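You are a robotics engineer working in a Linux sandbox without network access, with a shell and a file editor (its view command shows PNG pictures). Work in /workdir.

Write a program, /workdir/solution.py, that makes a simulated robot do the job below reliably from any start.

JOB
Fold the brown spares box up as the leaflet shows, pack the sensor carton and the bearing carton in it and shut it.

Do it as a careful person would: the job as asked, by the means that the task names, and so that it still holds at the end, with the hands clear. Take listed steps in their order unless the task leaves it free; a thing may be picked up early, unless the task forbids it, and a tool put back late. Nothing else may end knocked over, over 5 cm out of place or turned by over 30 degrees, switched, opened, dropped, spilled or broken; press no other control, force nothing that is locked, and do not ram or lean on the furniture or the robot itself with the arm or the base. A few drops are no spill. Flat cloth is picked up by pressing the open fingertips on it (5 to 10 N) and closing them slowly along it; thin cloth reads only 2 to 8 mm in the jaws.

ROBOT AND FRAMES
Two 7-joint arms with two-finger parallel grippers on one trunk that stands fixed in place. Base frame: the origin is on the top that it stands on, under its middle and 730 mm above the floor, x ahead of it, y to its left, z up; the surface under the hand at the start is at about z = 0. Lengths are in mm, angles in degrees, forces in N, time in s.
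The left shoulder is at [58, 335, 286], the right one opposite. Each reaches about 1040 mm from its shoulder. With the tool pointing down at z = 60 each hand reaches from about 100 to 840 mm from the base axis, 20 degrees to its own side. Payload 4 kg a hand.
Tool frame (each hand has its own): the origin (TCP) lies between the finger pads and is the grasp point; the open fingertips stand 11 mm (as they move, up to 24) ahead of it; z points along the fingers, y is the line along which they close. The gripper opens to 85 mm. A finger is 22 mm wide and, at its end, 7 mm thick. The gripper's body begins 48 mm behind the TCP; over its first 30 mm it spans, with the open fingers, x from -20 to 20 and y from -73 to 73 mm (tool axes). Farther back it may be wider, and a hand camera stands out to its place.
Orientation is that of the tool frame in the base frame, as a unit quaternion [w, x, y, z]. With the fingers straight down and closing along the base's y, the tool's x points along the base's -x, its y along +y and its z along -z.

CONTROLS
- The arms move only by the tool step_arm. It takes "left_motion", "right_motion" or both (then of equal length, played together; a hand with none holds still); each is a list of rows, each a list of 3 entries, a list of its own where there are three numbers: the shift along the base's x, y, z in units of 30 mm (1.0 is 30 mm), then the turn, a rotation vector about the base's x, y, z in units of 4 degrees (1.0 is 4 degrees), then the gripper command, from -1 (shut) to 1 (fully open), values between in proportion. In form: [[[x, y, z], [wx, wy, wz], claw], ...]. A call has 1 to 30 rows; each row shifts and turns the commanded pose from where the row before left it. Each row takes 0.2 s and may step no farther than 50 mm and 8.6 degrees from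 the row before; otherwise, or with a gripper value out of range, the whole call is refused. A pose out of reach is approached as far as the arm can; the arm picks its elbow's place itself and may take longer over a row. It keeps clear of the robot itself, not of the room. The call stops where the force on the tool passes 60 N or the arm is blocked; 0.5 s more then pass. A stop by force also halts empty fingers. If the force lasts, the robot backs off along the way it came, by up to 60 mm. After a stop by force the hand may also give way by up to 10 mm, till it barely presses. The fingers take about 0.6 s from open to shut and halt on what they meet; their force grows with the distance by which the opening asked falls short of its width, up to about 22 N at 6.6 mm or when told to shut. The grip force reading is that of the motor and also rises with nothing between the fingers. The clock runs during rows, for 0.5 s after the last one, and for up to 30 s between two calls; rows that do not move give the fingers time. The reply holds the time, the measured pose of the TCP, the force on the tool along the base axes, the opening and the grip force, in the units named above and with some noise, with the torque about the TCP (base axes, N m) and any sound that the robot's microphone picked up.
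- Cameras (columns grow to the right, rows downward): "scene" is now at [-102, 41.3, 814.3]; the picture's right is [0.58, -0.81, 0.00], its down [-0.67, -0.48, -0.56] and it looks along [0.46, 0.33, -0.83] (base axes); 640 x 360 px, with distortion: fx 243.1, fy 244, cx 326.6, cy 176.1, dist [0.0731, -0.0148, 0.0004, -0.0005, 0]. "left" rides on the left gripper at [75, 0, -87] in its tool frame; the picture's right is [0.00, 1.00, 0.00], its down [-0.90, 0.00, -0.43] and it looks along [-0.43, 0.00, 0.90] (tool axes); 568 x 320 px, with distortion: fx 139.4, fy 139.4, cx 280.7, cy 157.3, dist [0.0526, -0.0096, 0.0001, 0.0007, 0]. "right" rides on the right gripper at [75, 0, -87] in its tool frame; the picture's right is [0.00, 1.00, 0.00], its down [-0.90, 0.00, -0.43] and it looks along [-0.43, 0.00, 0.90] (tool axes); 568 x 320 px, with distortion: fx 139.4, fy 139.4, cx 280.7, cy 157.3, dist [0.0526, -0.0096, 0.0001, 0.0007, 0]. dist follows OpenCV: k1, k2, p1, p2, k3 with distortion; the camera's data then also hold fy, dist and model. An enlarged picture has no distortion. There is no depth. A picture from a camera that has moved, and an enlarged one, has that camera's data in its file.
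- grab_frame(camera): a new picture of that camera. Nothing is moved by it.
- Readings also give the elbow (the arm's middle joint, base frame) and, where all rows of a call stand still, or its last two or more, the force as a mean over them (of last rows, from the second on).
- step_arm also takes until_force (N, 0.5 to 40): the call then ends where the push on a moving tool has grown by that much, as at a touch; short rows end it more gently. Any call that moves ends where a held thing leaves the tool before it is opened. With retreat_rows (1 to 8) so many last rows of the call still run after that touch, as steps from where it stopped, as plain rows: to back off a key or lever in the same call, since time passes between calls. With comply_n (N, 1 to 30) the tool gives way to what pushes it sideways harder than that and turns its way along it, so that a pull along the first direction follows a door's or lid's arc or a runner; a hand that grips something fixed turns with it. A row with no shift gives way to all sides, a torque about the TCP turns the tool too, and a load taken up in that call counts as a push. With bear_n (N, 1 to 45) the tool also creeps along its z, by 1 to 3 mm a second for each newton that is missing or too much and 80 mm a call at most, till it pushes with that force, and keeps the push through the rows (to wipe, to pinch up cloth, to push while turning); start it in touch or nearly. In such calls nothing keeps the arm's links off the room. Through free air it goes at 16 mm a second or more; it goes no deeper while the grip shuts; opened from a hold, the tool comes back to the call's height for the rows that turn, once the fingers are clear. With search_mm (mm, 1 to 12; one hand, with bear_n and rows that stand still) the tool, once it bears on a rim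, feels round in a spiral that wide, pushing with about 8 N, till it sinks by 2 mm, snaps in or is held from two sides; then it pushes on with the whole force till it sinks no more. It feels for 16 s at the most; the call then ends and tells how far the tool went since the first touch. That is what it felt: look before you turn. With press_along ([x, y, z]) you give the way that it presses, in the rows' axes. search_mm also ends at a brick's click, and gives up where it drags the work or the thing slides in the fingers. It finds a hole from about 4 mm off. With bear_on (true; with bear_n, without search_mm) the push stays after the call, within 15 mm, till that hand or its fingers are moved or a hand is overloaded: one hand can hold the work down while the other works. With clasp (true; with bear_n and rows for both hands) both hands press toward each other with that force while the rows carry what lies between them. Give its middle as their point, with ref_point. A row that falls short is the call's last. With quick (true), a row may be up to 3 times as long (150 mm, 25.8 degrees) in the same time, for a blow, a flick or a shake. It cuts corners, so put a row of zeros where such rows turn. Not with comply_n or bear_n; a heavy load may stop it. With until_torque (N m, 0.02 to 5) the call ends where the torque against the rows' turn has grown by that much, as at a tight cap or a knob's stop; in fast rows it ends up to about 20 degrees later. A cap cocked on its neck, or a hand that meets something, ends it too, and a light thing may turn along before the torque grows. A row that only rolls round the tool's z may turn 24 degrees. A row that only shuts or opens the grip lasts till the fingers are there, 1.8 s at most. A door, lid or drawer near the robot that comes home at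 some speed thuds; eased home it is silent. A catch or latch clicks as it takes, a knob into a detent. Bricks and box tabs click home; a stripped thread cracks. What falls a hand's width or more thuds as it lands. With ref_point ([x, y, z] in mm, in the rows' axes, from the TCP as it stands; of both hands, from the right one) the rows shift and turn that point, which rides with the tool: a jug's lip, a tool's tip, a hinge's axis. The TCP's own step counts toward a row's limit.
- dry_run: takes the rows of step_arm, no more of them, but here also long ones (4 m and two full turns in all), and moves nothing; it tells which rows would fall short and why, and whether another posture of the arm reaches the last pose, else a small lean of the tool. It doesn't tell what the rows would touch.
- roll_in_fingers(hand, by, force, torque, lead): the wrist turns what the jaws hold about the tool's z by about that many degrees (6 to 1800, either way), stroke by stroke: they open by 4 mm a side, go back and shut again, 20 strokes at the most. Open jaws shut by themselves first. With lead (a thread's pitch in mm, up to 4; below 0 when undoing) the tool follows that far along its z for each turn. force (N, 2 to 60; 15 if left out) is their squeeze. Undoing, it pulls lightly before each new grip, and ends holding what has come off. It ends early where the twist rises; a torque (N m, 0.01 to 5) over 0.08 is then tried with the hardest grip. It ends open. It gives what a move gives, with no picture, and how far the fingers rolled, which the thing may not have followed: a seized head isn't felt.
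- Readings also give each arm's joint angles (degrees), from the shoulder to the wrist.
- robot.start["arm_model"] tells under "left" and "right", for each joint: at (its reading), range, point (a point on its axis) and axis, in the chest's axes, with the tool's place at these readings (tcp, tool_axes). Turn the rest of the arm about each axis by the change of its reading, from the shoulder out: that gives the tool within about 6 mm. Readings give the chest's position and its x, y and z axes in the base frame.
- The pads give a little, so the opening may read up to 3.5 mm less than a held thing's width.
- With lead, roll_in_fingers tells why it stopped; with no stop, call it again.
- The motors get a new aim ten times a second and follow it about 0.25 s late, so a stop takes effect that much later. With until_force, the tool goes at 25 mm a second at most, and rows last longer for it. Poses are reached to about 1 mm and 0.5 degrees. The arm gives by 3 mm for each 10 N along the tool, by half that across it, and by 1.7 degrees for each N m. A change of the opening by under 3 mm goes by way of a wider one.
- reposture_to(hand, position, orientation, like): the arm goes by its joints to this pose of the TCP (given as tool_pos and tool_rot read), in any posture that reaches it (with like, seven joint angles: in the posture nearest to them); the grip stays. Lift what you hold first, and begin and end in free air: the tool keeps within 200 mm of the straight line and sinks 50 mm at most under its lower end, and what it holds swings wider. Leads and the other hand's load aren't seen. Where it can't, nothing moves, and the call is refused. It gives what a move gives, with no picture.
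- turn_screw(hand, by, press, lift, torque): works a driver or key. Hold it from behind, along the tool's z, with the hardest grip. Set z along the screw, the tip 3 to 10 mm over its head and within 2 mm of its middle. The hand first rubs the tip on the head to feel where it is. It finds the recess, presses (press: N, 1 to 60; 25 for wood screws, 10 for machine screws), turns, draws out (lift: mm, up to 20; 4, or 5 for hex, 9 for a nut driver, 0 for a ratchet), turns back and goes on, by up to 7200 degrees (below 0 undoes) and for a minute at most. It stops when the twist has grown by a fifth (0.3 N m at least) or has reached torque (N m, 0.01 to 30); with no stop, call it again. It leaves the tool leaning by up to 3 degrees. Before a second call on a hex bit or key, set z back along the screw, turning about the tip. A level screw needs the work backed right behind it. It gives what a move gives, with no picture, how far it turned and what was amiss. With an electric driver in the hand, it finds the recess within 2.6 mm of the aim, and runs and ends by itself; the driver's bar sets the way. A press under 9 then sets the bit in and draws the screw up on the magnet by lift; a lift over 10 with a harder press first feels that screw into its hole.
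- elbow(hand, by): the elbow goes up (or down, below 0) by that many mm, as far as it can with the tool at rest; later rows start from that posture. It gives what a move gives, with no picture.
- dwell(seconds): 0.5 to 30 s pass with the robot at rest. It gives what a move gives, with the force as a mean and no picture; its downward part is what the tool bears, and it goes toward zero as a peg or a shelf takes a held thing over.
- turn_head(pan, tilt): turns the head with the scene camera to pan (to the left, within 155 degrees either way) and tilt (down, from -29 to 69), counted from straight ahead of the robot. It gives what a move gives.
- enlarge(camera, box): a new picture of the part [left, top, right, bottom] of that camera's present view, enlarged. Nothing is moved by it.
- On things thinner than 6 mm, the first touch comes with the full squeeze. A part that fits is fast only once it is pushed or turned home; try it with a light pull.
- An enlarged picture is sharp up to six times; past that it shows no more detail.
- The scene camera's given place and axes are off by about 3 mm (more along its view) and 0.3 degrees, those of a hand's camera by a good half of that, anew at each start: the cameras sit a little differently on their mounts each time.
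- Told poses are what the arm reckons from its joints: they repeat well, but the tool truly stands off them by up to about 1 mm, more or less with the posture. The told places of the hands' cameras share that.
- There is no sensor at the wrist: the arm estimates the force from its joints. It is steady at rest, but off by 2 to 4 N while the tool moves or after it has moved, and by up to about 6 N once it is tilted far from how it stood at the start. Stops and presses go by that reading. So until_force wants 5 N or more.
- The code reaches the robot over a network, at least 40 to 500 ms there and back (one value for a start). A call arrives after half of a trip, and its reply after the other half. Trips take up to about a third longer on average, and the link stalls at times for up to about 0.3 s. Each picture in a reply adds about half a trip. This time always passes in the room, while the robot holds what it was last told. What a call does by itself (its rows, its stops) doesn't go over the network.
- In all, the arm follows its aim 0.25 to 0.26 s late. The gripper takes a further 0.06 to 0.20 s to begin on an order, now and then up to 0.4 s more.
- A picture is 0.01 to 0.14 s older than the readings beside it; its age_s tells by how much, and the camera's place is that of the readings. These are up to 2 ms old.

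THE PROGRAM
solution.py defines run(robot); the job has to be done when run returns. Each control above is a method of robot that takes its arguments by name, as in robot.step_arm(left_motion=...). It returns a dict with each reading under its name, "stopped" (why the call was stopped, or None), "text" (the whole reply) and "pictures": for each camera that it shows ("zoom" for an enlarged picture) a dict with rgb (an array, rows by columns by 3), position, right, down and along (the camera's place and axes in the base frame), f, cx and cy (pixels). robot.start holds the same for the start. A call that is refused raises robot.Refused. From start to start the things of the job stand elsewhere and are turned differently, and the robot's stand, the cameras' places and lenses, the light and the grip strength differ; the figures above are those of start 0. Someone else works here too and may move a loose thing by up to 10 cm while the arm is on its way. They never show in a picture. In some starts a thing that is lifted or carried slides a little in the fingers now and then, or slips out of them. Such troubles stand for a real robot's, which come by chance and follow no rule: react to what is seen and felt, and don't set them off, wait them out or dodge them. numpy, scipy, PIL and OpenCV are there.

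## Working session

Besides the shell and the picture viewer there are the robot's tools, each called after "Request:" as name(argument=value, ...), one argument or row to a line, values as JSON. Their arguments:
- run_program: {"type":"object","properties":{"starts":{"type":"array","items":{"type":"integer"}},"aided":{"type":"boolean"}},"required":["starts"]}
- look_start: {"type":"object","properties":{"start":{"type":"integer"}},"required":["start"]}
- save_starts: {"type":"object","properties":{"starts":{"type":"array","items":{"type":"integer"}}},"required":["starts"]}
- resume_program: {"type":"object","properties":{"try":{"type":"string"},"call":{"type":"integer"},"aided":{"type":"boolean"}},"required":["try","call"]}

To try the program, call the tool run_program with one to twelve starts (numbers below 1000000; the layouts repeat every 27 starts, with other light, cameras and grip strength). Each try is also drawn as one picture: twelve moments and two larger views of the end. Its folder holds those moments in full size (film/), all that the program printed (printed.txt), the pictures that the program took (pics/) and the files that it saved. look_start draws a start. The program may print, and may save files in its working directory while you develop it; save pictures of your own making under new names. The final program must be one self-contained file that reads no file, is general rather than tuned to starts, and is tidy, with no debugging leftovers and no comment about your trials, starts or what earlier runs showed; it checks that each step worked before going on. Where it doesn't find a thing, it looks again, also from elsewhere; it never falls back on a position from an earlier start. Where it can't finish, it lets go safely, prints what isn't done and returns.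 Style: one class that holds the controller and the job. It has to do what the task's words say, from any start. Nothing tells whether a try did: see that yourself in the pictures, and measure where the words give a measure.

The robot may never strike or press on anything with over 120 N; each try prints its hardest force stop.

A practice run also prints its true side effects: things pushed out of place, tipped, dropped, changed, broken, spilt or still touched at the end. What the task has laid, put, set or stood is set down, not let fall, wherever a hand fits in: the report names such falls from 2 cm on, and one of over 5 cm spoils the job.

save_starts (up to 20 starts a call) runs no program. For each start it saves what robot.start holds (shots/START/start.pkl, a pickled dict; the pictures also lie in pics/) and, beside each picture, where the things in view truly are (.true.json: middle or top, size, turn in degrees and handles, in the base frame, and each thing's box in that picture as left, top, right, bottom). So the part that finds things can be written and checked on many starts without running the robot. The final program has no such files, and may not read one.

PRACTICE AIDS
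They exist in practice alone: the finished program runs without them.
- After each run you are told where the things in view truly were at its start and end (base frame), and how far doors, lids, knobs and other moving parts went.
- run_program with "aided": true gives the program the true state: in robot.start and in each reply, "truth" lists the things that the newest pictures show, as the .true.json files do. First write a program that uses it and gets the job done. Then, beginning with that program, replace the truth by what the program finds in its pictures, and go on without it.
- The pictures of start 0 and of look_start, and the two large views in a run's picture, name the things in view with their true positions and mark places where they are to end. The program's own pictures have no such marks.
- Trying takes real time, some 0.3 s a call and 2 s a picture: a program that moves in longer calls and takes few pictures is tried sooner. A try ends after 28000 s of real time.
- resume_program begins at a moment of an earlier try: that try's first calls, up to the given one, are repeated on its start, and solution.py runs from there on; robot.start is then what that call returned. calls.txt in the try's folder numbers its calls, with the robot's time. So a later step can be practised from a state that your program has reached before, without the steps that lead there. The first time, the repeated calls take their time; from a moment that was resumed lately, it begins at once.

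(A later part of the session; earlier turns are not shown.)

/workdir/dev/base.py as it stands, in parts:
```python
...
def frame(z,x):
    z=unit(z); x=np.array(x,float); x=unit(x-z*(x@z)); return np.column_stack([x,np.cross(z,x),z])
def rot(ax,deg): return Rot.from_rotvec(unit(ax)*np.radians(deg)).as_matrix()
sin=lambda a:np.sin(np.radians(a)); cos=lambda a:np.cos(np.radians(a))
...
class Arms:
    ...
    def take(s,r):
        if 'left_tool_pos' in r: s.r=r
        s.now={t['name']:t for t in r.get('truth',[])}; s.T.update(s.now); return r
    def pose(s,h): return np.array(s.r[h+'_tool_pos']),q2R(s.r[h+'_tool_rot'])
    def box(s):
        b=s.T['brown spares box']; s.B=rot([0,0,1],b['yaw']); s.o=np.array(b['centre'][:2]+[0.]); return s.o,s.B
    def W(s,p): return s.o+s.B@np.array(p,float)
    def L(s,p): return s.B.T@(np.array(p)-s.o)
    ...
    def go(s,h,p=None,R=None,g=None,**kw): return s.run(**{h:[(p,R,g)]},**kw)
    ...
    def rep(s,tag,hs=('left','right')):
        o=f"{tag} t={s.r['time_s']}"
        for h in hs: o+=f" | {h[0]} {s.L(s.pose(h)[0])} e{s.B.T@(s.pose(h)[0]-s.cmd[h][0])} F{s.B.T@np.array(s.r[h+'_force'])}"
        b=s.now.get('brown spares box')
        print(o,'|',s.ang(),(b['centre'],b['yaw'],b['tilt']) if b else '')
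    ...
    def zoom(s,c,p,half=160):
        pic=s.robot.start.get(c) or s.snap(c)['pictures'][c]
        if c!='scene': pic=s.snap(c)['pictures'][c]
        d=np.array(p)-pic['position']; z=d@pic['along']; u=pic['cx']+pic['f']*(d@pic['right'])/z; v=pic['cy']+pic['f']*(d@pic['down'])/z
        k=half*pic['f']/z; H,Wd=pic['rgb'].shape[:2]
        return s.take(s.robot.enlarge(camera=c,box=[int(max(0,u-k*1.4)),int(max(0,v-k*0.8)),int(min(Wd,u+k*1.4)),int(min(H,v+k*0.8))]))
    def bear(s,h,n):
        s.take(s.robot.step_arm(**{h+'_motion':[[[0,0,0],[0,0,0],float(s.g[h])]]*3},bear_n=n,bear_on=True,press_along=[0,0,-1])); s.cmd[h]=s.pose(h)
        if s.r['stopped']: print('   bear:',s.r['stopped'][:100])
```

Request:
run_program(
  starts=[11],
  aided=true,
)

```text
start 11: the program ran to its end; ended at 107 s after 57 calls; force stops 1, the hardest at 60 N; side effects: spares is still touched; picture: runs/008_start11/film.png
truly, at the start (base frame, mm): brown spares box middle [320.0, 314.0, 2.0], turned 85.0 degrees; sensor carton middle [229.0, 518.0, 10.0], turned 53.0 degrees; brown spares box inside top [319.0, 315.0, 3.0], turned 85.0 degrees; bearing carton middle [396.0, 543.0, 10.0], turned 164.0 degrees; brown spares box left front ear middle [402.0, 197.0, 2.0], turned to -0.0 degrees (shut 90.0, open 0.0); brown spares box left side middle [310.0, 205.0, 2.0], turned to 0.0 degrees (shut 90.0, open 0.0); brown spares box right side middle [330.0, 424.0, 2.0], turned to 0.0 degrees (shut 90.0, open 0.0); brown spares box left back ear middle [221.0, 213.0, 2.0], turned to 0.0 degrees (shut 90.0, open 0.0); brown spares box right front ear middle [422.0, 416.0, 2.0], turned to -0.0 degrees (shut 90.0, open 0.0); brown spares box right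 back ear middle [241.0, 432.0, 2.0], turned to 0.0 degrees (shut 90.0, open 0.0); brown spares box front wall middle [410.0, 306.0, 2.0], turned to -0.0 degrees (shut 90.0, open 0.0); brown spares box wall top middle [437.0, 304.0, 2.0], turned to -0.0 degrees (shut 90.0, open 0.0); brown spares box inner wall middle [463.0, 301.0, 2.0], turned to -0.0 degrees (shut 90.0, open 0.0); orange t-shirt middle [265.0, -202.0, 13.0], its own corners (two of the hem, then the upper outer ends) [[434.0, -37.0, 16.0], [442.0, -377.0, 8.0], [223.0, -330.0, 1.0], [125.0, -14.0, 5.0]], the middle of its top edge [162.0, -294.0, 2.0], 55% lying open; brown spares box left lid wing middle [134.0, 232.0, 2.0], turned to 0.0 degrees (shut 90.0, open 0.0); brown spares box back wall middle [230.0, 323.0, 2.0], turned to -0.0 degrees (shut 90.0, open 0.0)
truly, at the end (base frame, mm): brown spares box middle [316.0, 276.0, 2.0], turned 84.0 degrees; sensor carton middle [229.0, 518.0, 10.0], turned 53.0 degrees; brown spares box inside top [314.0, 276.0, 3.0], turned 84.0 degrees; bearing carton middle [396.0, 543.0, 10.0], turned 164.0 degrees; brown spares box right side middle [328.0, 384.0, 9.0], turned to 19.4 degrees (shut 90.0, open 0.0); brown spares box front wall middle [406.0, 266.0, 2.0], turned to 0.0 degrees (shut 90.0, open 0.0); brown spares box back wall middle [226.0, 286.0, 2.0], turned to 0.0 degrees (shut 90.0, open 0.0); brown spares box wall top middle [433.0, 263.0, 2.0], turned to -0.0 degrees (shut 90.0, open 0.0); brown spares box right front ear middle [420.0, 374.0, 9.0], turned to -0.0 degrees (shut 90.0, open 0.0); brown spares box right back ear middle [239.0, 394.0, 9.0], turned to 0.0 degrees (shut 90.0, open 0.0); brown spares box left side middle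 [304.0, 167.0, 2.0], turned to 0.2 degrees (shut 90.0, open 0.0); brown spares box inner wall middle [459.0, 260.0, 2.0], turned to -0.0 degrees (shut 90.0, open 0.0); brown spares box left front ear middle [396.0, 157.0, 2.0], turned to 0.3 degrees (shut 90.0, open 0.0); brown spares box left back ear middle [215.0, 177.0, 2.0], turned to 0.4 degrees (shut 90.0, open 0.0); brown spares box lid middle [142.0, 295.0, 2.0], turned to -0.0 degrees (shut 90.0, open 0.0); brown spares box right lid wing middle [150.0, 395.0, 2.0], turned to 0.0 degrees (shut 90.0, open 0.0)
truly, parts that move: brown spares box left front ear turns from 90 (shut) to 0 (open) degrees: -0 at the start, -0 to 0.4 on the way, 0.3 at the end; brown spares box left side turns from 90 (shut) to 0 (open) degrees: 0 at the start, 0 to 0.2 on the way, 0.2 at the end; brown spares box right side turns from 90 (shut) to 0 (open) degrees: 0 at the start, 0 to 46.1 on the way, 19.4 at the end; brown spares box left back ear turns from 90 (shut) to 0 (open) degrees: 0 at the start, 0 to 0.4 on the way, 0.4 at the end; brown spares box right front ear turns from 90 (shut) to 0 (open) degrees: -0 at the start, -0 to -0 on the way, -0 at the end; brown spares box right back ear turns from 90 (shut) to 0 (open) degrees: 0 at the start, 0 to 0.1 on the way, 0 at the end; brown spares box front wall turns from 90 (shut) to 0 (open) degrees: -0 at the start, -0 to 0.1 on the way, 0 at the end; brown spares box wall top turns from 90 (shut) to 0 (open) degrees: -0 at the start, -0 to -0 on the way, -0 at the end
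, 0)
th6 t=19.8 | l [143.4   0.5  29.8] e[3.7 0.5 0.8] F[ 7.3  3.1 -1. ] | RS=6 ([321.0, 317.0, 2.0], 85.0, 0)
th10 t=20.8 | l [143.    0.5  32.9] e[3.7 0.5 0.6] F[7.3 3.7 0.2] | RS=10 ([321.0, 317.0, 2.0], 85.0, 0)
th20 t=22.1 | l [140.9   0.8  40.9] e[3.8 0.8 0.5] F[ 8.5  3.4 -1.4] | RS=20 ([321.0, 317.0, 2.0], 85.0, 0)
th30 t=23.3 | l [137.    0.1  49. ] e[3.4 0.1 1. ] F[10.1  2.6 -0.1] | RS=31 ([321.0, 317.0, 1.0], 85.0, 0)
th45 t=24.9 | l [128.7  -0.3  59.5] e[ 2.8 -0.3  1.6] F[6.8 1.5 1.4] | RS=46 ([321.0, 317.0, 1.0], 85.0, 0)
back t=26.5 | l [166.1   0.1  57.8] e[ 0.2  0.1 -0.1] F[-0.3 -1.5  0.5] | r [-18.3   0.4  28.5] e[ 0.9 -0.1 -0.2] F[-10.    2.2  29.5] | RS=18 ([321.0, 317.0, 1.0], 85.0, 0)
dwell t=30.1 | RS=18 ([321.0, 318.0, 1.0], 85.0, 0)
   stop: stopped in row 7 (right hand): the force on the tool passed its limit at 60 N (the readings are from after the
low t=34.0 | l [137.1  -3.1  30.8] e[0. 0. 0.] F[-1.5 -0.5  0.4] | RS=20 ([322.0, 310.0, 2.0], 84.0, 0)
push70 t=35.8 | l [114.5   0.2  43.1] e[-0.2  0.2 -0.9] F[ 2.2  0.6 -0.7] | RS=34 ([319.0, 295.0, 2.0], 84.0, 0)
back t=37.4 | RS=19 ([319.0, 294.0, 2.0], 84.0, 0)
dwell t=43.0 | RS=19 ([319.0, 294.0, 2.0], 84.0, 0)
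low t=46.7 | l [120.6  -0.2  24.2] e[-0.7 -0.2 -0.8] F[ 1.2 -0.6  2.6] | RS=19 ([319.0, 294.0, 2.0], 84.0, 0)
push90 t=48.5 | l [97.9 -0.1 43.1] e[-0.4 -0.1 -0.9] F[ 1.2 -0.7 -1.3] | RS=27 ([316.0, 276.0, 2.0], 84.0, 0)
back t=50.3 | RS=19 ([316.0, 276.0, 2.0], 84.0, 0)
dwell t=55.9 | RS=19 ([316.0, 276.0, 2.0], 84.0, 0)
low t=59.6 | l [120.5  -0.6  24.2] e[-0.8 -0.6 -0.8] F[0.4 0.1 0.7] | RS=19 ([316.0, 276.0, 2.0], 84.0, 0)
push110 t=62.8 | l [87.5 -0.4 53.9] e[-0.6 -0.4 -0.3] F[-1.2 -0.  -0.5] | RS=19 ([316.0, 276.0, 2.0], 84.0, 0)
back t=66.0 | RS=19 ([316.0, 276.0, 2.0], 84.0, 0)
dwell t=71.7 | RS=19 ([316.0, 276.0, 2.0], 84.0, 0)
low t=75.3 | l [120.7  -0.6  24.1] e[-0.6 -0.6 -0.9] F[-0.2 -0.1  1.8] | RS=19 ([316.0, 276.0, 2.0], 84.0, 0)
push130 t=79.3 | l [78.6 -1.2 48.5] e[-0.4 -1.2 -0.5] F[-0.   1.2  1. ] | RS=19 ([316.0, 276.0, 2.0], 84.0, 0)
back t=82.8 | RS=19 ([316.0, 276.0, 2.0], 84.0, 0)
dwell t=88.4 | RS=19 ([316.0, 276.0, 2.0], 84.0, 0)
low t=92.3 | l [120.8  -0.6  24.4] e[-0.5 -0.6 -0.6] F[-1.1 -0.6 -1. ] | RS=19 ([316.0, 276.0, 2.0], 84.0, 0)
push150 t=97.1 | l [71.7 -0.7 40.3] e[-0.6 -0.7 -0.7] F[ 0.4 -1.3  0.3] | RS=19 ([316.0, 276.0, 2.0], 84.0, 0)
back t=100.7 | RS=19 ([316.0, 276.0, 2.0], 84.0, 0)
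dwell t=106.4 | RS=19 ([316.0, 276.0, 2.0], 84.0, 0)
```

```bash
cd /workdir; cat dev/base.py > solution.py; cat >> solution.py <<'EOF'
def run(robot):
    a=Arms(robot); a.box(); B=a.B; W=a.W
    zr=B@np.array([sin(20),0,-cos(20)])
    Rr=frame(zr,B@[-1,0,0])
    Rl=frame([0,0,-1],B@[1,0,0])
    a.run(right=[(W([-40,0,80])-24*zr,Rr,-1)],left=[(W([150,0,120]),Rl,-1)])
    a.go('right',W([-40,0,10])-24*zr)
    a.bear('right',30); a.box(); a.rep('r press')
    z0=24
    RS=lambda:a.T['brown spares box right side']['now']
    I=5
    a.go('left',W([152,0,z0+10]))
    a.go('left',W([152,0,z0+0.0]))
    a.go('left',W([145-I,0,z0+0.0]),v=2); a.rep('l edge')
    a.run(left=[(W([145-I*(1-th/140)-48*(1-cos(th)),0,z0+48*sin(th)]),None,None) for th in range(5,71,5)],v=5); a.rep('70',['left'])
    a.go('left',W([86.3+11+48*cos(75),0,z0+30]),v=5); a.rep('75',['left'])
    for th in (90,105,120,135,150,165):
        path=[(W([86.3+12.5,0,z0+30]),None,None)]
        if th>90: path+=[(W([86.3+11+30*cos(t)+1.5*sin(t),0,z0+1.5+30*sin(t)-1.5*cos(t)]),None,None) for t in range(90,th+1,5)]
        a.run(left=path,v=5); a.rep(f'push{th}',['left'])
        if th==120: a.take(robot.dwell(seconds=10))
        a.run(left=path[::-1]+[(W([140,0,z0+30]),None,None)],v=10); a.rep('back',[])
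        a.take(robot.dwell(seconds=10)); a.rep('dwell',[])
    a.zoom('scene',W([50,0,20]))
    a.take(robot.dwell(seconds=30)); a.rep('dwell',[])
    a.take(robot.dwell(seconds=30)); a.rep('dwell',[])
EOF
```

```text
(no output)
```

Request:
run_program(
  starts=[11],
  aided=true,
)

```text
start 11: the program ran to its end; ended at 194 s after 31 calls; force stops 0; side effects: spares is still touched; picture: runs/009_start11/film.png
truly, at the start (base frame, mm): brown spares box middle [320.0, 314.0, 2.0], turned 85.0 degrees; sensor carton middle [229.0, 518.0, 10.0], turned 53.0 degrees; brown spares box inside top [319.0, 315.0, 3.0], turned 85.0 degrees; bearing carton middle [396.0, 543.0, 10.0], turned 164.0 degrees; brown spares box left front ear middle [402.0, 197.0, 2.0], turned to -0.0 degrees (shut 90.0, open 0.0); brown spares box left side middle [310.0, 205.0, 2.0], turned to 0.0 degrees (shut 90.0, open 0.0); brown spares box right side middle [330.0, 424.0, 2.0], turned to 0.0 degrees (shut 90.0, open 0.0); brown spares box left back ear middle [221.0, 213.0, 2.0], turned to 0.0 degrees (shut 90.0, open 0.0); brown spares box right front ear middle [422.0, 416.0, 2.0], turned to -0.0 degrees (shut 90.0, open 0.0); brown spares box right back ear middle [241.0, 432.0, 2.0], turned to 0.0 degrees (shut 90.0, open 0.0); brown spares box front wall middle [410.0, 306.0, 2.0], turned to -0.0 degrees (shut 90.0, open 0.0); brown spares box wall top middle [437.0, 304.0, 2.0], turned to -0.0 degrees (shut 90.0, open 0.0); brown spares box inner wall middle [463.0, 301.0, 2.0], turned to -0.0 degrees (shut 90.0, open 0.0); orange t-shirt middle [265.0, -202.0, 13.0], its own corners (two of the hem, then the upper outer ends) [[434.0,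 -37.0, 16.0], [442.0, -377.0, 8.0], [223.0, -330.0, 1.0], [125.0, -14.0, 5.0]], the middle of its top edge [162.0, -294.0, 2.0], 55% lying open; brown spares box left lid wing middle [134.0, 232.0, 2.0], turned to 0.0 degrees (shut 90.0, open 0.0); brown spares box back wall middle [230.0, 323.0, 2.0], turned to -0.0 degrees (shut 90.0, open 0.0)
truly, at the end (base frame, mm): brown spares box middle [322.0, 321.0, 1.0], turned 85.0 degrees; sensor carton middle [229.0, 518.0, 10.0], turned 53.0 degrees; brown spares box inside top [320.0, 321.0, 3.0], turned 85.0 degrees; bearing carton middle [396.0, 543.0, 10.0], turned 164.0 degrees; brown spares box right side middle [332.0, 430.0, 4.0], turned to 5.0 degrees (shut 90.0, open 0.0); brown spares box left side middle [312.0, 211.0, 2.0], turned to 0.2 degrees (shut 90.0, open 0.0); brown spares box right back ear middle [242.0, 438.0, 4.0], turned to 0.0 degrees (shut 90.0, open 0.0); brown spares box back wall middle [232.0, 329.0, 2.0], turned to 0.1 degrees (shut 90.0, open 0.0); brown spares box front wall middle [412.0, 313.0, 2.0], turned to 0.0 degrees (shut 90.0, open 0.0); brown spares box right front ear middle [424.0, 422.0, 4.0], turned to -0.0 degrees (shut 90.0, open 0.0); brown spares box left back ear middle [223.0, 219.0, 2.0], turned to 0.2 degrees (shut 90.0, open 0.0); brown spares box left front ear middle [404.0, 203.0, 2.0], turned to 0.0 degrees (shut 90.0, open 0.0); brown spares box wall top middle [439.0, 310.0, 2.0], turned to -0.0 degrees (shut 90.0, open 0.0); brown spares box inner wall middle [465.0, 308.0, 2.0], turned to -0.0 degrees (shut 90.0, open 0.0); brown spares box lid middle [147.0, 336.0, 2.0], turned to -0.1 degrees (shut 90.0, open 0.0); brown spares box left lid wing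 middle [136.0, 237.0, 2.0], turned to 0.0 degrees (shut 90.0, open 0.0)
truly, parts that move: brown spares box left front ear turns from 90 (shut) to 0 (open) degrees: -0 at the start, -0 to -0 on the way, 0 at the end; brown spares box left side turns from 90 (shut) to 0 (open) degrees: 0 at the start, 0 to 0.2 on the way, 0.2 at the end; brown spares box right side turns from 90 (shut) to 0 (open) degrees: 0 at the start, 0 to 5 on the way, 5 at the end; brown spares box left back ear turns from 90 (shut) to 0 (open) degrees: 0 at the start, 0 to 0.2 on the way, 0.2 at the end; brown spares box right front ear turns from 90 (shut) to 0 (open) degrees: -0 at the start, -0 to -0 on the way, -0 at the end; brown spares box right back ear turns from 90 (shut) to 0 (open) degrees: 0 at the start, 0 to 0 on the way, 0 at the end; brown spares box front wall turns from 90 (shut) to 0 (open) degrees: -0 at the start, -0 to -0 on the way, 0 at the end; brown spares box wall top turns from 90 (shut) to 0 (open) degrees: -0 at the start, -0 to -0 on the way, -0 at the end
r press t=5.2 | l [147.3   1.4 120.7] e[-0.6  0.6  0.7] F[-0.4 -0.2  1.1] | r [-48.2   0.9  28.6] e[0. 0. 0.] F[-6.5  2.3 18.7] |  ([321.0, 316.0, 2.0], 85.0, 0)
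l edge t=9.4 | l [143.8  -0.3  25.1] e[ 3.8 -0.3  1.1] F[10.9  0.4  1.3] | r [-47.9   0.9  28.5] e[ 0.3  0.  -0.1] F[-10.7   2.   29.3] | RS=1 ([321.0, 316.0, 2.0], 85.0, 0)
70 t=12.8 | l [110.6   0.3  69.5] e[-0.3  0.3  0.4] F[-0.   0.1  1.3] | RS=5 ([321.0, 316.0, 2.0], 85.0, 0)
75 t=14.2 | l [110.    0.5  53.5] e[ 0.3  0.5 -0.5] F[-0.9  0.3  0.9] | RS=5 ([321.0, 317.0, 2.0], 85.0, 0)
push90 t=15.4 | l [98.6  0.3 54.4] e[-0.2  0.3  0.4] F[-0.6  0.6  0.2] | RS=5 ([321.0, 317.0, 2.0], 85.0, 0)
back t=17.2 | RS=5 ([321.0, 317.0, 2.0], 85.0, 0)
dwell t=27.9 | RS=5 ([321.0, 318.0, 2.0], 85.0, 0)
push105 t=31.1 | l [90.8  0.2 54.8] e[-0.2  0.2 -0.1] F[0.6 1.8 1.3] | RS=5 ([321.0, 318.0, 2.0], 85.0, 0)
back t=33.7 | RS=5 ([321.0, 318.0, 2.0], 85.0, 0)
dwell t=44.3 | RS=5 ([321.0, 318.0, 2.0], 85.0, 0)
push120 t=48.1 | l [82.4  0.6 51.9] e[-1.2  0.6 -0.3] F[ 1.   0.5 -0.9] | RS=5 ([321.0, 319.0, 2.0], 85.0, 0)
back t=62.0 | RS=5 ([322.0, 319.0, 2.0], 85.0, 0)
dwell t=72.6 | RS=5 ([322.0, 319.0, 2.0], 85.0, 0)
push135 t=77.0 | l [75.2  0.6 47.5] e[-1.9  0.6 -0.3] F[-1.4  0.1  1.7] | RS=5 ([322.0, 319.0, 2.0], 85.0, 0)
back t=80.9 | RS=5 ([322.0, 319.0, 2.0], 85.0, 0)
dwell t=91.5 | RS=5 ([322.0, 320.0, 2.0], 85.0, 0)
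push150 t=96.5 | l [70.1  0.1 42. ] e[-2.   0.1  0.2] F[ 0.5  0.5 -0.8] | RS=5 ([322.0, 320.0, 2.0], 85.0, 0)
back t=101.0 | RS=5 ([322.0, 320.0, 2.0], 85.0, 0)
dwell t=111.6 | RS=5 ([322.0, 320.0, 2.0], 85.0, 0)
push165 t=117.2 | l [65.9  0.2 34.7] e[-2.8  0.2 -0. ] F[-0.1 -0.9 -0.4] | RS=5 ([322.0, 320.0, 2.0], 85.0, 0)
back t=122.2 | RS=5 ([322.0, 320.0, 2.0], 85.0, 0)
dwell t=132.8 | RS=5 ([322.0, 320.0, 2.0], 85.0, 0)
dwell t=163.8 | RS=5 ([322.0, 320.0, 2.0], 85.0, 0)
dwell t=194.4 | RS=5 ([322.0, 321.0, 1.0], 85.0, 0)
```

```bash
cd /workdir; head -14 runs/008_start11/printed.txt | cut -c1-150; cat dev/base.py > solution.py; cat >> solution.py <<'EOF'
def run(robot):
    a=Arms(robot); a.box(); B=a.B; W=a.W
    zr=B@np.array([sin(20),0,-cos(20)])
    Rr=frame(zr,B@[-1,0,0])
    Rl=frame([0,0,-1],B@[1,0,0])
    a.run(right=[(W([-40,0,80])-24*zr,Rr,-1)],left=[(W([150,0,120]),Rl,-1)])
    a.go('right',W([-40,0,10])-24*zr)
    a.bear('right',25); a.box(); a.rep('r press')
    z0=23.5
    RS=lambda:a.T['brown spares box right side']['now']
    I=5
    for k in range(4):
        t0=RS(); ue=86.3+11+48*cos(t0)+1.5*sin(t0)
        a.go('left',W([ue+7,0,z0+10]))
        a.go('left',W([ue+7,0,z0-0.5]))
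        a.go('left',W([ue-I+t0/8,0,z0-0.5]),v=2); a.rep('l edge',['left'])
        t1=25 if t0<6 else 70
        a.run(left=[(W([86.3+11+48*cos(th)+1.5*sin(th)-I*(1-th/100),0,z0-0.5+48*(sin(th)-sin(t0))]),None,None) for th in np.arange(t0+2.5,t1+1,2.5)],v=5); a.rep(f'{t1}',['left'])
        if RS()>60: break
        a.go('left',a.cmd['left'][0]+B@[20,0,0],v=10); a.rep('back',[]); a.box()
    else: return
    a.go('left',W([86.3+11+48*cos(75),0,z0+30]),v=5); a.rep('75',['left'])
    for th in (90,105,120,135,150,165):
        path=[(W([86.3+12.5,0,z0+30]),None,None)]
        if th>90: path+=[(W([86.3+11+30*cos(t)+1.5*sin(t),0,z0+1.5+30*sin(t)-1.5*cos(t)]),None,None) for t in range(90,th+1,5)]
        a.run(left=path,v=5); a.rep(f'push{th}',['left'])
        if th==120: a.take(robot.dwell(seconds=10))
        a.run(left=path[::-1]+[(W([140,0,z0+30]),None,None)],v=10); a.rep('back',[])
        a.take(robot.dwell(seconds=5)); a.rep('dwell',[]); a.box()
    a.zoom('scene',W([50,0,20]))
    a.take(robot.dwell(seconds=30)); a.rep('dwell',[])
EOF
```

```text
r press t=5.4 | l [146.9   1.7 120.5] e[-1.   0.9  0.5] F[-0.2 -0.1  1.4] | r [-18.2   0.6  28.7] e[0. 0. 0.] F[-5.9  0.9 18.5] |  ([321.0, 316.0, 2.0
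l edge t=9.0 | l [144.4  -0.   24.7] e[ 2.4 -0.   0.7] F[ 9.1 -0.1  0.6] | r [-17.7   0.5  28.6] e[ 0.5 -0.2 -0.1] F[-10.3   2.1  27.9] |  ([321.0, 31
th3 t=9.9 | l [144.4  -0.1  27.2] e[ 2.4 -0.1  0.7] F[ 9.1 -0.6 -0.3] | RS=3 ([321.0, 317.0, 2.0], 85.0, 0)
th6 t=10.7 | l [144.3  -0.1  29.4] e[ 2.5 -0.1  0.4] F[ 8.2 -0.8 -1.4] | RS=6 ([321.0, 317.0, 2.0], 85.0, 0)
th10 t=11.7 | l [143.7   0.1  31.8] e[ 2.5  0.1 -0.5] F[ 8.1 -1.  -2.1] | RS=10 ([321.0, 317.0, 2.0], 85.0, 0)
th20 t=12.9 | l [138.8   1.   40.5] e[-0.3  1.   0.1] F[ 0.7 -0.1  0.3] |  ([321.0, 317.0, 2.0], 85.0, 0)
back t=14.5 | l [178.4   0.6  40.9] e[-0.7  0.6  0.5] F[-2.3  0.7  1.9] | r [-17.6   0.6  28.5] e[ 0.6 -0.  -0.2] F[-9.6  2.  28.5] |  ([321.0, 317.0,
l edge t=18.2 | l [143.9   0.6  24.8] e[3.9 0.6 0.8] F[8.5 3.  1. ] | r [-18.4   0.5  28.5] e[ 0.8 -0.  -0.2] F[-9.9  2.6 29.3] |  ([321.0, 317.0, 2.0
th3 t=19.0 | l [143.9   0.5  27.3] e[4.  0.5 0.8] F[ 7.7  3.  -0.7] | RS=3 ([321.0, 317.0, 2.0], 85.0, 0)
th6 t=19.8 | l [143.4   0.5  29.8] e[3.7 0.5 0.8] F[ 7.3  3.1 -1. ] | RS=6 ([321.0, 317.0, 2.0], 85.0, 0)
th10 t=20.8 | l [143.    0.5  32.9] e[3.7 0.5 0.6] F[7.3 3.7 0.2] | RS=10 ([321.0, 317.0, 2.0], 85.0, 0)
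th20 t=22.1 | l [140.9   0.8  40.9] e[3.8 0.8 0.5] F[ 8.5  3.4 -1.4] | RS=20 ([321.0, 317.0, 2.0], 85.0, 0)
th30 t=23.3 | l [137.    0.1  49. ] e[3.4 0.1 1. ] F[10.1  2.6 -0.1] | RS=31 ([321.0, 317.0, 1.0], 85.0, 0)
th45 t=24.9 | l [128.7  -0.3  59.5] e[ 2.8 -0.3  1.6] F[6.8 1.5 1.4] | RS=46 ([321.0, 317.0, 1.0], 85.0, 0)
```

Request:
run_program(
  starts=[11],
  aided=true,
)

```text
start 11: the program ran to its end; ended at 150 s after 40 calls; force stops 0; side effects: spares is still touched; picture: runs/010_start11/film.png
truly, at the start (base frame, mm): brown spares box middle [320.0, 314.0, 2.0], turned 85.0 degrees; sensor carton middle [229.0, 518.0, 10.0], turned 53.0 degrees; brown spares box inside top [319.0, 315.0, 3.0], turned 85.0 degrees; bearing carton middle [396.0, 543.0, 10.0], turned 164.0 degrees; brown spares box left front ear middle [402.0, 197.0, 2.0], turned to -0.0 degrees (shut 90.0, open 0.0); brown spares box left side middle [310.0, 205.0, 2.0], turned to 0.0 degrees (shut 90.0, open 0.0); brown spares box right side middle [330.0, 424.0, 2.0], turned to 0.0 degrees (shut 90.0, open 0.0); brown spares box left back ear middle [221.0, 213.0, 2.0], turned to 0.0 degrees (shut 90.0, open 0.0); brown spares box right front ear middle [422.0, 416.0, 2.0], turned to -0.0 degrees (shut 90.0, open 0.0); brown spares box right back ear middle [241.0, 432.0, 2.0], turned to 0.0 degrees (shut 90.0, open 0.0); brown spares box front wall middle [410.0, 306.0, 2.0], turned to -0.0 degrees (shut 90.0, open 0.0); brown spares box wall top middle [437.0, 304.0, 2.0], turned to -0.0 degrees (shut 90.0, open 0.0); brown spares box inner wall middle [463.0, 301.0, 2.0], turned to -0.0 degrees (shut 90.0, open 0.0); orange t-shirt middle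 [265.0, -202.0, 13.0], its own corners (two of the hem, then the upper outer ends) [[434.0, -37.0, 16.0], [442.0, -377.0, 8.0], [223.0, -330.0, 1.0], [125.0, -14.0, 5.0]], the middle of its top edge [162.0, -294.0, 2.0], 55% lying open; brown spares box left lid wing middle [134.0, 232.0, 2.0], turned to 0.0 degrees (shut 90.0, open 0.0); brown spares box back wall middle [230.0, 323.0, 2.0], turned to -0.0 degrees (shut 90.0, open 0.0)
truly, at the end (base frame, mm): brown spares box middle [321.0, 319.0, 2.0], turned 85.0 degrees; sensor carton middle [229.0, 518.0, 10.0], turned 53.0 degrees; brown spares box inside top [320.0, 319.0, 3.0], turned 85.0 degrees; bearing carton middle [396.0, 543.0, 10.0], turned 164.0 degrees; brown spares box right side middle [329.0, 407.0, 25.0], turned to 83.5 degrees (shut 90.0, open 0.0); brown spares box left side middle [311.0, 209.0, 2.0], turned to 0.2 degrees (shut 90.0, open 0.0); brown spares box right back ear middle [242.0, 423.0, 24.0], turned to -17.2 degrees (shut 90.0, open 0.0); brown spares box right front ear middle [421.0, 408.0, 24.0], turned to -17.2 degrees (shut 90.0, open 0.0); brown spares box back wall middle [231.0, 327.0, 2.0], turned to 0.1 degrees (shut 90.0, open 0.0); brown spares box front wall middle [411.0, 310.0, 2.0], turned to 0.0 degrees (shut 90.0, open 0.0); brown spares box left back ear middle [222.0, 217.0, 2.0], turned to 0.1 degrees (shut 90.0, open 0.0); brown spares box left front ear middle [403.0, 201.0, 2.0], turned to 0.0 degrees (shut 90.0, open 0.0); brown spares box wall top middle [438.0, 308.0, 2.0], turned to -0.0 degrees (shut 90.0, open 0.0); brown spares box inner wall middle [464.0, 306.0, 2.0], turned to -0.0 degrees (shut 90.0, open 0.0); brown spares box lid middle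 [147.0, 334.0, 2.0], turned to -0.1 degrees (shut 90.0, open 0.0); brown spares box left lid wing middle [135.0, 235.0, 2.0], turned to 0.0 degrees (shut 90.0, open 0.0)
truly, parts that move: brown spares box left front ear turns from 90 (shut) to 0 (open) degrees: -0 at the start, -0 to -0 on the way, 0 at the end; brown spares box left side turns from 90 (shut) to 0 (open) degrees: 0 at the start, 0 to 0.2 on the way, 0.2 at the end; brown spares box right side turns from 90 (shut) to 0 (open) degrees: 0 at the start, 0 to 147.3 on the way, 83.5 at the end; brown spares box left back ear turns from 90 (shut) to 0 (open) degrees: 0 at the start, 0 to 0.1 on the way, 0.1 at the end; brown spares box right front ear turns from 90 (shut) to 0 (open) degrees: -0 at the start, -27.6 to -0 on the way, -17.2 at the end; brown spares box right back ear turns from 90 (shut) to 0 (open) degrees: 0 at the start, -27.6 to 0 on the way, -17.2 at the end; brown spares box front wall turns from 90 (shut) to 0 (open) degrees: -0 at the start, -0 to -0 on the way, 0 at the end; brown spares box wall top turns from 90 (shut) to 0 (open) degrees: -0 at the start, -0 to -0 on the way, -0 at the end
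r press t=5.2 | l [147.6   0.6 120.5] e[-0.4  0.7  0.5] F[-0.1 -0.3  1.1] | r [-48.3  -0.3  28.6] e[0. 0. 0.] F[-6.3  0.5 19.1] |  ([320.0, 316.0, 2.0], 85.0, 0)
l edge t=9.1 | l [143.8   0.5  24. ] e[3.5 0.5 1. ] F[11.2  1.9  2.7] |  ([321.0, 316.0, 2.0], 85.0, 0)
25 t=11.7 | l [137.   -0.1  44.2] e[-0.7 -0.1  0.9] F[ 0.8 -1.4  0.9] |  ([321.0, 316.0, 2.0], 85.0, 0)
back t=12.7 |  ([321.0, 316.0, 2.0], 85.0, 0)
l edge t=16.2 | l [143.9   0.2  23.9] e[3.6 0.2 0.9] F[8.5 0.4 1.4] | RS=1 ([321.0, 316.0, 2.0], 85.0, 0)
25 t=18.8 | l [139.8   0.1  43.3] e[2.3 0.1 0.1] F[ 7.1  1.6 -2.3] | RS=25 ([321.0, 316.0, 2.0], 85.0, 0)
back t=19.8 | RS=6 ([321.0, 316.0, 2.0], 85.0, 0)
l edge t=23.2 | l [144.    0.3  24. ] e[3.1 0.3 1. ] F[7.  0.6 0.3] | RS=6 ([321.0, 317.0, 2.0], 85.0, 0)
70 t=28.9 | l [115.7   0.2  63.4] e[1.2 0.2 0.9] F[ 4.1 -1.2  2.1] | RS=69 ([321.0, 317.0, 2.0], 85.0, 0)
75 t=30.1 | l [110.5  -0.4  54.9] e[ 0.7 -0.4  1.4] F[ 3.  -0.3  4.4] | RS=76 ([321.0, 317.0, 2.0], 85.0, 0)
push90 t=31.3 | l [99.3 -0.  55.2] e[ 0.5 -0.   1.7] F[3.9 1.5 2.3] | RS=90 ([321.0, 317.0, 2.0], 85.0, 0)
back t=33.1 | RS=44 ([321.0, 317.0, 2.0], 85.0, 0)
dwell t=38.8 | RS=44 ([321.0, 317.0, 2.0], 85.0, 0)
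push105 t=42.0 | l [92.2  0.9 54.7] e[1.2 0.9 0.3] F[ 5.   0.7 -0.6] | RS=102 ([321.0, 317.0, 2.0], 85.0, 0)
back t=44.6 | RS=51 ([321.0, 317.0, 2.0], 85.0, 0)
dwell t=50.2 | RS=51 ([321.0, 317.0, 2.0], 85.0, 0)
push120 t=54.0 | l [83.5  0.5 52.3] e[-0.1  0.5  0.6] F[3.8 1.8 1.1] | RS=119 ([321.0, 317.0, 2.0], 85.0, 0)
back t=67.9 | RS=71 ([321.0, 317.0, 2.0], 85.0, 0)
dwell t=73.5 | RS=71 ([321.0, 318.0, 2.0], 85.0, 0)
push135 t=77.9 | l [77.4  0.6 48.3] e[0.3 0.6 1. ] F[0.8 1.  3.3] | RS=133 ([321.0, 318.0, 2.0], 85.0, 0)
back t=81.8 | RS=74 ([321.0, 318.0, 2.0], 85.0, 0)
dwell t=87.4 | RS=74 ([321.0, 318.0, 2.0], 85.0, 0)
push150 t=92.4 | l [74.2  0.6 45.5] e[2.2 0.6 4.2] F[6.2 2.4 9. ] | RS=140 RBE=-10 RFE=-10 ([321.0, 318.0, 1.0], 85.0, 0)
back t=96.8 | RS=78 RBE=-1 RFE=-1 ([321.0, 318.0, 2.0], 85.0, 0)
dwell t=102.4 | RS=78 RBE=-1 RFE=-1 ([321.0, 318.0, 2.0], 85.0, 0)
push165 t=108.1 | l [71.7  0.9 42.4] e[3.  0.9 8.2] F[11.2  4.2 21.6] | RS=147 RBE=-28 RFE=-28 ([321.0, 318.0, 1.0], 85.0, 0)
back t=113.1 | RS=84 RBE=-17 RFE=-17 ([321.0, 318.0, 2.0], 85.0, 0)
dwell t=118.7 | RS=84 RBE=-17 RFE=-17 ([321.0, 318.0, 2.0], 85.0, 0)
dwell t=149.7 | RS=84 RBE=-17 RFE=-17 ([321.0, 319.0, 2.0], 85.0, 0)
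```

```bash
cd /workdir; sed -n 12,22p runs/010_start11/calls.txt; cat dev/base.py > solution.py; cat >> solution.py <<'EOF'
def run(robot):
    a=Arms(robot); a.box(); B=a.B; W=a.W
    a.g={'left':-1,'right':-1}
    z0=23.5
    a.rep('start')
    for th,T in ((130,0),(130,0),(130,3),(130,6),(130,12),(130,24),(130,48)):
        path=[(W([86.3+12.5,0,z0+30]),None,None)]
        path+=[(W([86.3+11+30*cos(t)+1.5*sin(t),0,z0+1.5+30*sin(t)-1.5*cos(t)]),None,None) for t in range(90,th+1,10)]
        a.run(left=path,v=10); a.rep(f'push{th} {T}',['left'])
        while T>0: a.take(robot.dwell(seconds=min(T,30))); T-=30
        a.run(left=path[::-1]+[(W([140,0,z0+30]),None,None)],v=20); a.rep('back',[])
    a.take(robot.dwell(seconds=30)); a.rep('dwell',[])
    # push it back out
    a.go('left',W([140,0,z0+70])); a.go('left',W([45,0,z0+70])); a.go('left',W([45,0,z0+25]))
    for t in (90,80,70,50):
        a.go('left',W([86.3-12.5+25/np.tan(np.radians(t)),0,z0+25]),v=10); a.rep(f'out{t}',['left'])
        a.go('left',W([45,0,z0+25]),v=20); a.rep('back',[])
EOF
```

```text
12 18.8 s step_arm
13 19.8 s step_arm
14 20.6 s step_arm
15 21.4 s step_arm
16 23.2 s step_arm
17 28.9 s step_arm
18 30.1 s step_arm
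19 31.3 s step_arm
20 33.1 s step_arm
21 38.8 s dwell
22 42.0 s step_arm
```

Request:
resume_program(
  try="010_start11",
  call=21,
  aided=true,
)

```text
start 11: the program ran to its end; ended at 215 s after 32 calls; force stops 0; side effects: spares is still touched; picture: runs/011_start11/film.png
truly, at the start (base frame, mm): brown spares box middle [320.0, 314.0, 2.0], turned 85.0 degrees; sensor carton middle [229.0, 518.0, 10.0], turned 53.0 degrees; brown spares box inside top [319.0, 315.0, 3.0], turned 85.0 degrees; bearing carton middle [396.0, 543.0, 10.0], turned 164.0 degrees; brown spares box left front ear middle [402.0, 197.0, 2.0], turned to -0.0 degrees (shut 90.0, open 0.0); brown spares box left side middle [310.0, 205.0, 2.0], turned to 0.0 degrees (shut 90.0, open 0.0); brown spares box right side middle [330.0, 424.0, 2.0], turned to 0.0 degrees (shut 90.0, open 0.0); brown spares box left back ear middle [221.0, 213.0, 2.0], turned to 0.0 degrees (shut 90.0, open 0.0); brown spares box right front ear middle [422.0, 416.0, 2.0], turned to -0.0 degrees (shut 90.0, open 0.0); brown spares box right back ear middle [241.0, 432.0, 2.0], turned to 0.0 degrees (shut 90.0, open 0.0); brown spares box front wall middle [410.0, 306.0, 2.0], turned to -0.0 degrees (shut 90.0, open 0.0); brown spares box wall top middle [437.0, 304.0, 2.0], turned to -0.0 degrees (shut 90.0, open 0.0); brown spares box inner wall middle [463.0, 301.0, 2.0], turned to -0.0 degrees (shut 90.0, open 0.0); orange t-shirt middle [265.0, -202.0, 13.0], its own corners (two of the hem, then the upper outer ends) [[434.0, -37.0, 16.0], [442.0, -377.0, 8.0], [223.0, -330.0, 1.0], [125.0, -14.0, 5.0]], the middle of its top edge [162.0, -294.0, 2.0], 55% lying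 open; brown spares box left lid wing middle [134.0, 232.0, 2.0], turned to 0.0 degrees (shut 90.0, open 0.0); brown spares box back wall middle [230.0, 323.0, 2.0], turned to -0.0 degrees (shut 90.0, open 0.0)
truly, at the end (base frame, mm): brown spares box middle [321.0, 319.0, 2.0], turned 85.0 degrees; sensor carton middle [229.0, 518.0, 10.0], turned 53.0 degrees; brown spares box inside top [320.0, 319.0, 3.0], turned 85.0 degrees; bearing carton middle [396.0, 543.0, 10.0], turned 164.0 degrees; brown spares box right side middle [330.0, 416.0, 22.0], turned to 61.9 degrees (shut 90.0, open 0.0); brown spares box left side middle [312.0, 209.0, 2.0], turned to 0.2 degrees (shut 90.0, open 0.0); brown spares box back wall middle [232.0, 327.0, 2.0], turned to 0.1 degrees (shut 90.0, open 0.0); brown spares box front wall middle [411.0, 311.0, 2.0], turned to 0.0 degrees (shut 90.0, open 0.0); brown spares box right back ear middle [241.0, 424.0, 22.0], turned to 0.0 degrees (shut 90.0, open 0.0); brown spares box right front ear middle [422.0, 408.0, 22.0], turned to 0.0 degrees (shut 90.0, open 0.0); brown spares box left back ear middle [222.0, 217.0, 2.0], turned to 0.2 degrees (shut 90.0, open 0.0); brown spares box left front ear middle [404.0, 201.0, 2.0], turned to 0.0 degrees (shut 90.0, open 0.0); brown spares box wall top middle [438.0, 308.0, 2.0], turned to -0.0 degrees (shut 90.0, open 0.0); brown spares box inner wall middle [465.0, 306.0, 2.0], turned to -0.0 degrees (shut 90.0, open 0.0); brown spares box lid middle [147.0, 335.0, 2.0], turned to -0.1 degrees (shut 90.0, open 0.0); brown spares box left lid wing middle [135.0, 236.0, 2.0], turned to 0.0 degrees (shut 90.0, open 0.0)
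truly, parts that move: brown spares box left front ear turns from 90 (shut) to 0 (open) degrees: -0 at the start, -0 to -0 on the way, 0 at the end; brown spares box left side turns from 90 (shut) to 0 (open) degrees: 0 at the start, 0 to 0.2 on the way, 0.2 at the end; brown spares box right side turns from 90 (shut) to 0 (open) degrees: 0 at the start, 0 to 129.9 on the way, 61.9 at the end; brown spares box left back ear turns from 90 (shut) to 0 (open) degrees: 0 at the start, 0 to 0.2 on the way, 0.2 at the end; brown spares box right front ear turns from 90 (shut) to 0 (open) degrees: -0 at the start, -0 to -0 on the way, 0 at the end; brown spares box right back ear turns from 90 (shut) to 0 (open) degrees: 0 at the start, 0 to 0 on the way, 0 at the end; brown spares box front wall turns from 90 (shut) to 0 (open) degrees: -0 at the start, -0 to -0 on the way, 0 at the end; brown spares box wall top turns from 90 (shut) to 0 (open) degrees: -0 at the start, -0 to -0 on the way, -0 at the end
start t=38.8 | l [138.1   0.7  54.2] e[0. 0. 0.] F[-1.1 -2.2  0.8] | r [-48.    0.3  28.6] e[0. 0. 0.] F[-6.7  0.5 24.3] | RS=44 ([321.0, 317.0, 2.0], 85.0, 0)
push130 0 t=41.2 | l [80.7 -0.5 48.9] e[ 1.6 -0.5 -0. ] F[3.3 1.4 3. ] | RS=127 ([321.0, 317.0, 2.0], 85.0, 0)
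back t=43.6 | RS=64 ([321.0, 317.0, 2.0], 85.0, 0)
push130 0 t=46.2 | l [80.6 -0.2 49.5] e[ 1.5 -0.2  0.6] F[3.9 0.6 2.7] | RS=127 ([321.0, 317.0, 2.0], 85.0, 0)
back t=48.7 | RS=68 ([321.0, 317.0, 2.0], 85.0, 0)
push130 3 t=51.3 | l [80.5 -0.7 49.4] e[ 1.3 -0.7  0.5] F[3.8 0.7 4.1] | RS=128 ([321.0, 317.0, 2.0], 85.0, 0)
back t=57.3 | RS=74 ([321.0, 317.0, 2.0], 85.0, 0)
push130 6 t=60.0 | l [80.7 -0.5 49.2] e[ 1.6 -0.5  0.3] F[ 2.1 -0.   2.3] | RS=128 ([321.0, 317.0, 2.0], 85.0, 0)
back t=69.0 | RS=75 ([321.0, 317.0, 2.0], 85.0, 0)
push130 12 t=71.6 | l [80.6 -0.6 49.2] e[ 1.4 -0.6  0.3] F[3.7 0.1 3.3] | RS=128 ([321.0, 318.0, 2.0], 85.0, 0)
back t=86.7 | RS=76 ([321.0, 318.0, 2.0], 85.0, 0)
push130 24 t=89.3 | l [79.8 -0.7 48.8] e[ 0.6 -0.7 -0.1] F[3.7 1.2 2. ] | RS=130 ([321.0, 318.0, 2.0], 85.0, 0)
back t=116.5 | RS=77 ([321.0, 318.0, 2.0], 85.0, 0)
push130 48 t=119.1 | l [80.9 -1.1 49.2] e[ 1.7 -1.1  0.3] F[2.9 0.6 2.2] | RS=128 ([321.0, 318.0, 2.0], 85.0, 0)
back t=170.8 | RS=77 ([321.0, 318.0, 2.0], 85.0, 0)
dwell t=201.4 | RS=77 ([321.0, 318.0, 2.0], 85.0, 0)
out90 t=206.0 | l [75.6 -0.7 48.3] e[ 1.8 -0.7 -0.2] F[-0.8 -0.1 -0.2] | RS=77 ([321.0, 319.0, 2.0], 85.0, 0)
back t=207.0 | RS=77 ([321.0, 319.0, 2.0], 85.0, 0)
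out80 t=208.4 | l [79.3 -0.4 47.6] e[ 1.1 -0.4 -0.9] F[-1.5  0.2  1.2] | RS=77 ([321.0, 319.0, 2.0], 85.0, 0)
back t=209.4 | RS=77 ([321.0, 319.0, 2.0], 85.0, 0)
out70 t=210.8 | l [84.4  0.3 48.5] e[1.5 0.3 0. ] F[-1.2  0.7  0. ] | RS=69 ([321.0, 319.0, 2.0], 85.0, 0)
back t=211.9 | RS=69 ([321.0, 319.0, 2.0], 85.0, 0)
out50 t=213.5 | l [96.2  0.2 48.6] e[1.4 0.2 0.1] F[-3.  -0.4 -0.1] | RS=48 ([321.0, 319.0, 2.0], 85.0, 0)
back t=214.8 | RS=62 ([321.0, 319.0, 2.0], 85.0, 0)
```

```bash
cd /workdir
cat dev/base.py > solution.py; cat >> solution.py <<'EOF'
def run(robot):
    a=Arms(robot); a.box(); B=a.B; W=a.W
    zr=B@np.array([sin(20),0,-cos(20)])
    Rr=frame(zr,B@[-1,0,0])
    Rl=frame([0,0,-1],B@[1,0,0])
    a.run(right=[(W([-40,0,80])-24*zr,Rr,-1)],left=[(W([150,0,120]),Rl,-1)])
    a.go('right',W([-40,0,10])-24*zr)
    a.bear('right',25); a.box(); a.rep('r press')
    RS=lambda:a.T['brown spares box right side']['now']
    def trial(name,R,c,g,I,dz=-1):
        c=np.array(c,float)
        P=lambda u,z:W([u,0,z])-R@c
        a.go('left',P(142,15),R,g)
        a.go('left',P(142,dz),v=8)
        a.go('left',P(134.3-I,dz),v=4)
        p0=a.L(a.pose('left')[0]+R@c); print(name,'start',p0,np.round(B.T@a.r['left_force'],1),RS())
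        for th in (3,6,9,12,16):
            a.go('left',P(86.3+48*cos(th)-I,dz+48*sin(th)),v=5)
            p=a.L(a.pose('left')[0]+R@c)
            print('   ',th,'ang',RS(),'h %.1f d %.1f'%(p[2]-48*sin(RS()),p[0]-86.3-48*cos(RS())),np.round(B.T@a.r['left_force'],1))
            if th>3 and RS()<th/3: break
        a.go('left',P(150,15),v=10); a.box()
        if RS()>1:
            a.run(left=[(P(150,25),None,None),(P(122,25),None,None),(P(122,2),None,None),(P(122,15),None,None),(P(142,15),None,None)],v=12)
    trial('A5',Rl,[-11,0,23.8],-1,5)
    trial('A3',Rl,[-11,0,23.8],-1,2.5)
    R=frame([0,0,-1],B@[0,-1,0]); sy=np.sign((R.T@(B@[-1,0,0]))[1])
    trial('B4',R,[0,7.5*sy,23.8],-1,4)
    R=rot(B@[0,1,0],4)@R
    trial('C4',R,[0,-42.5*sy,11],1,4,-0.5)
EOF
```

```text
(no output)
```

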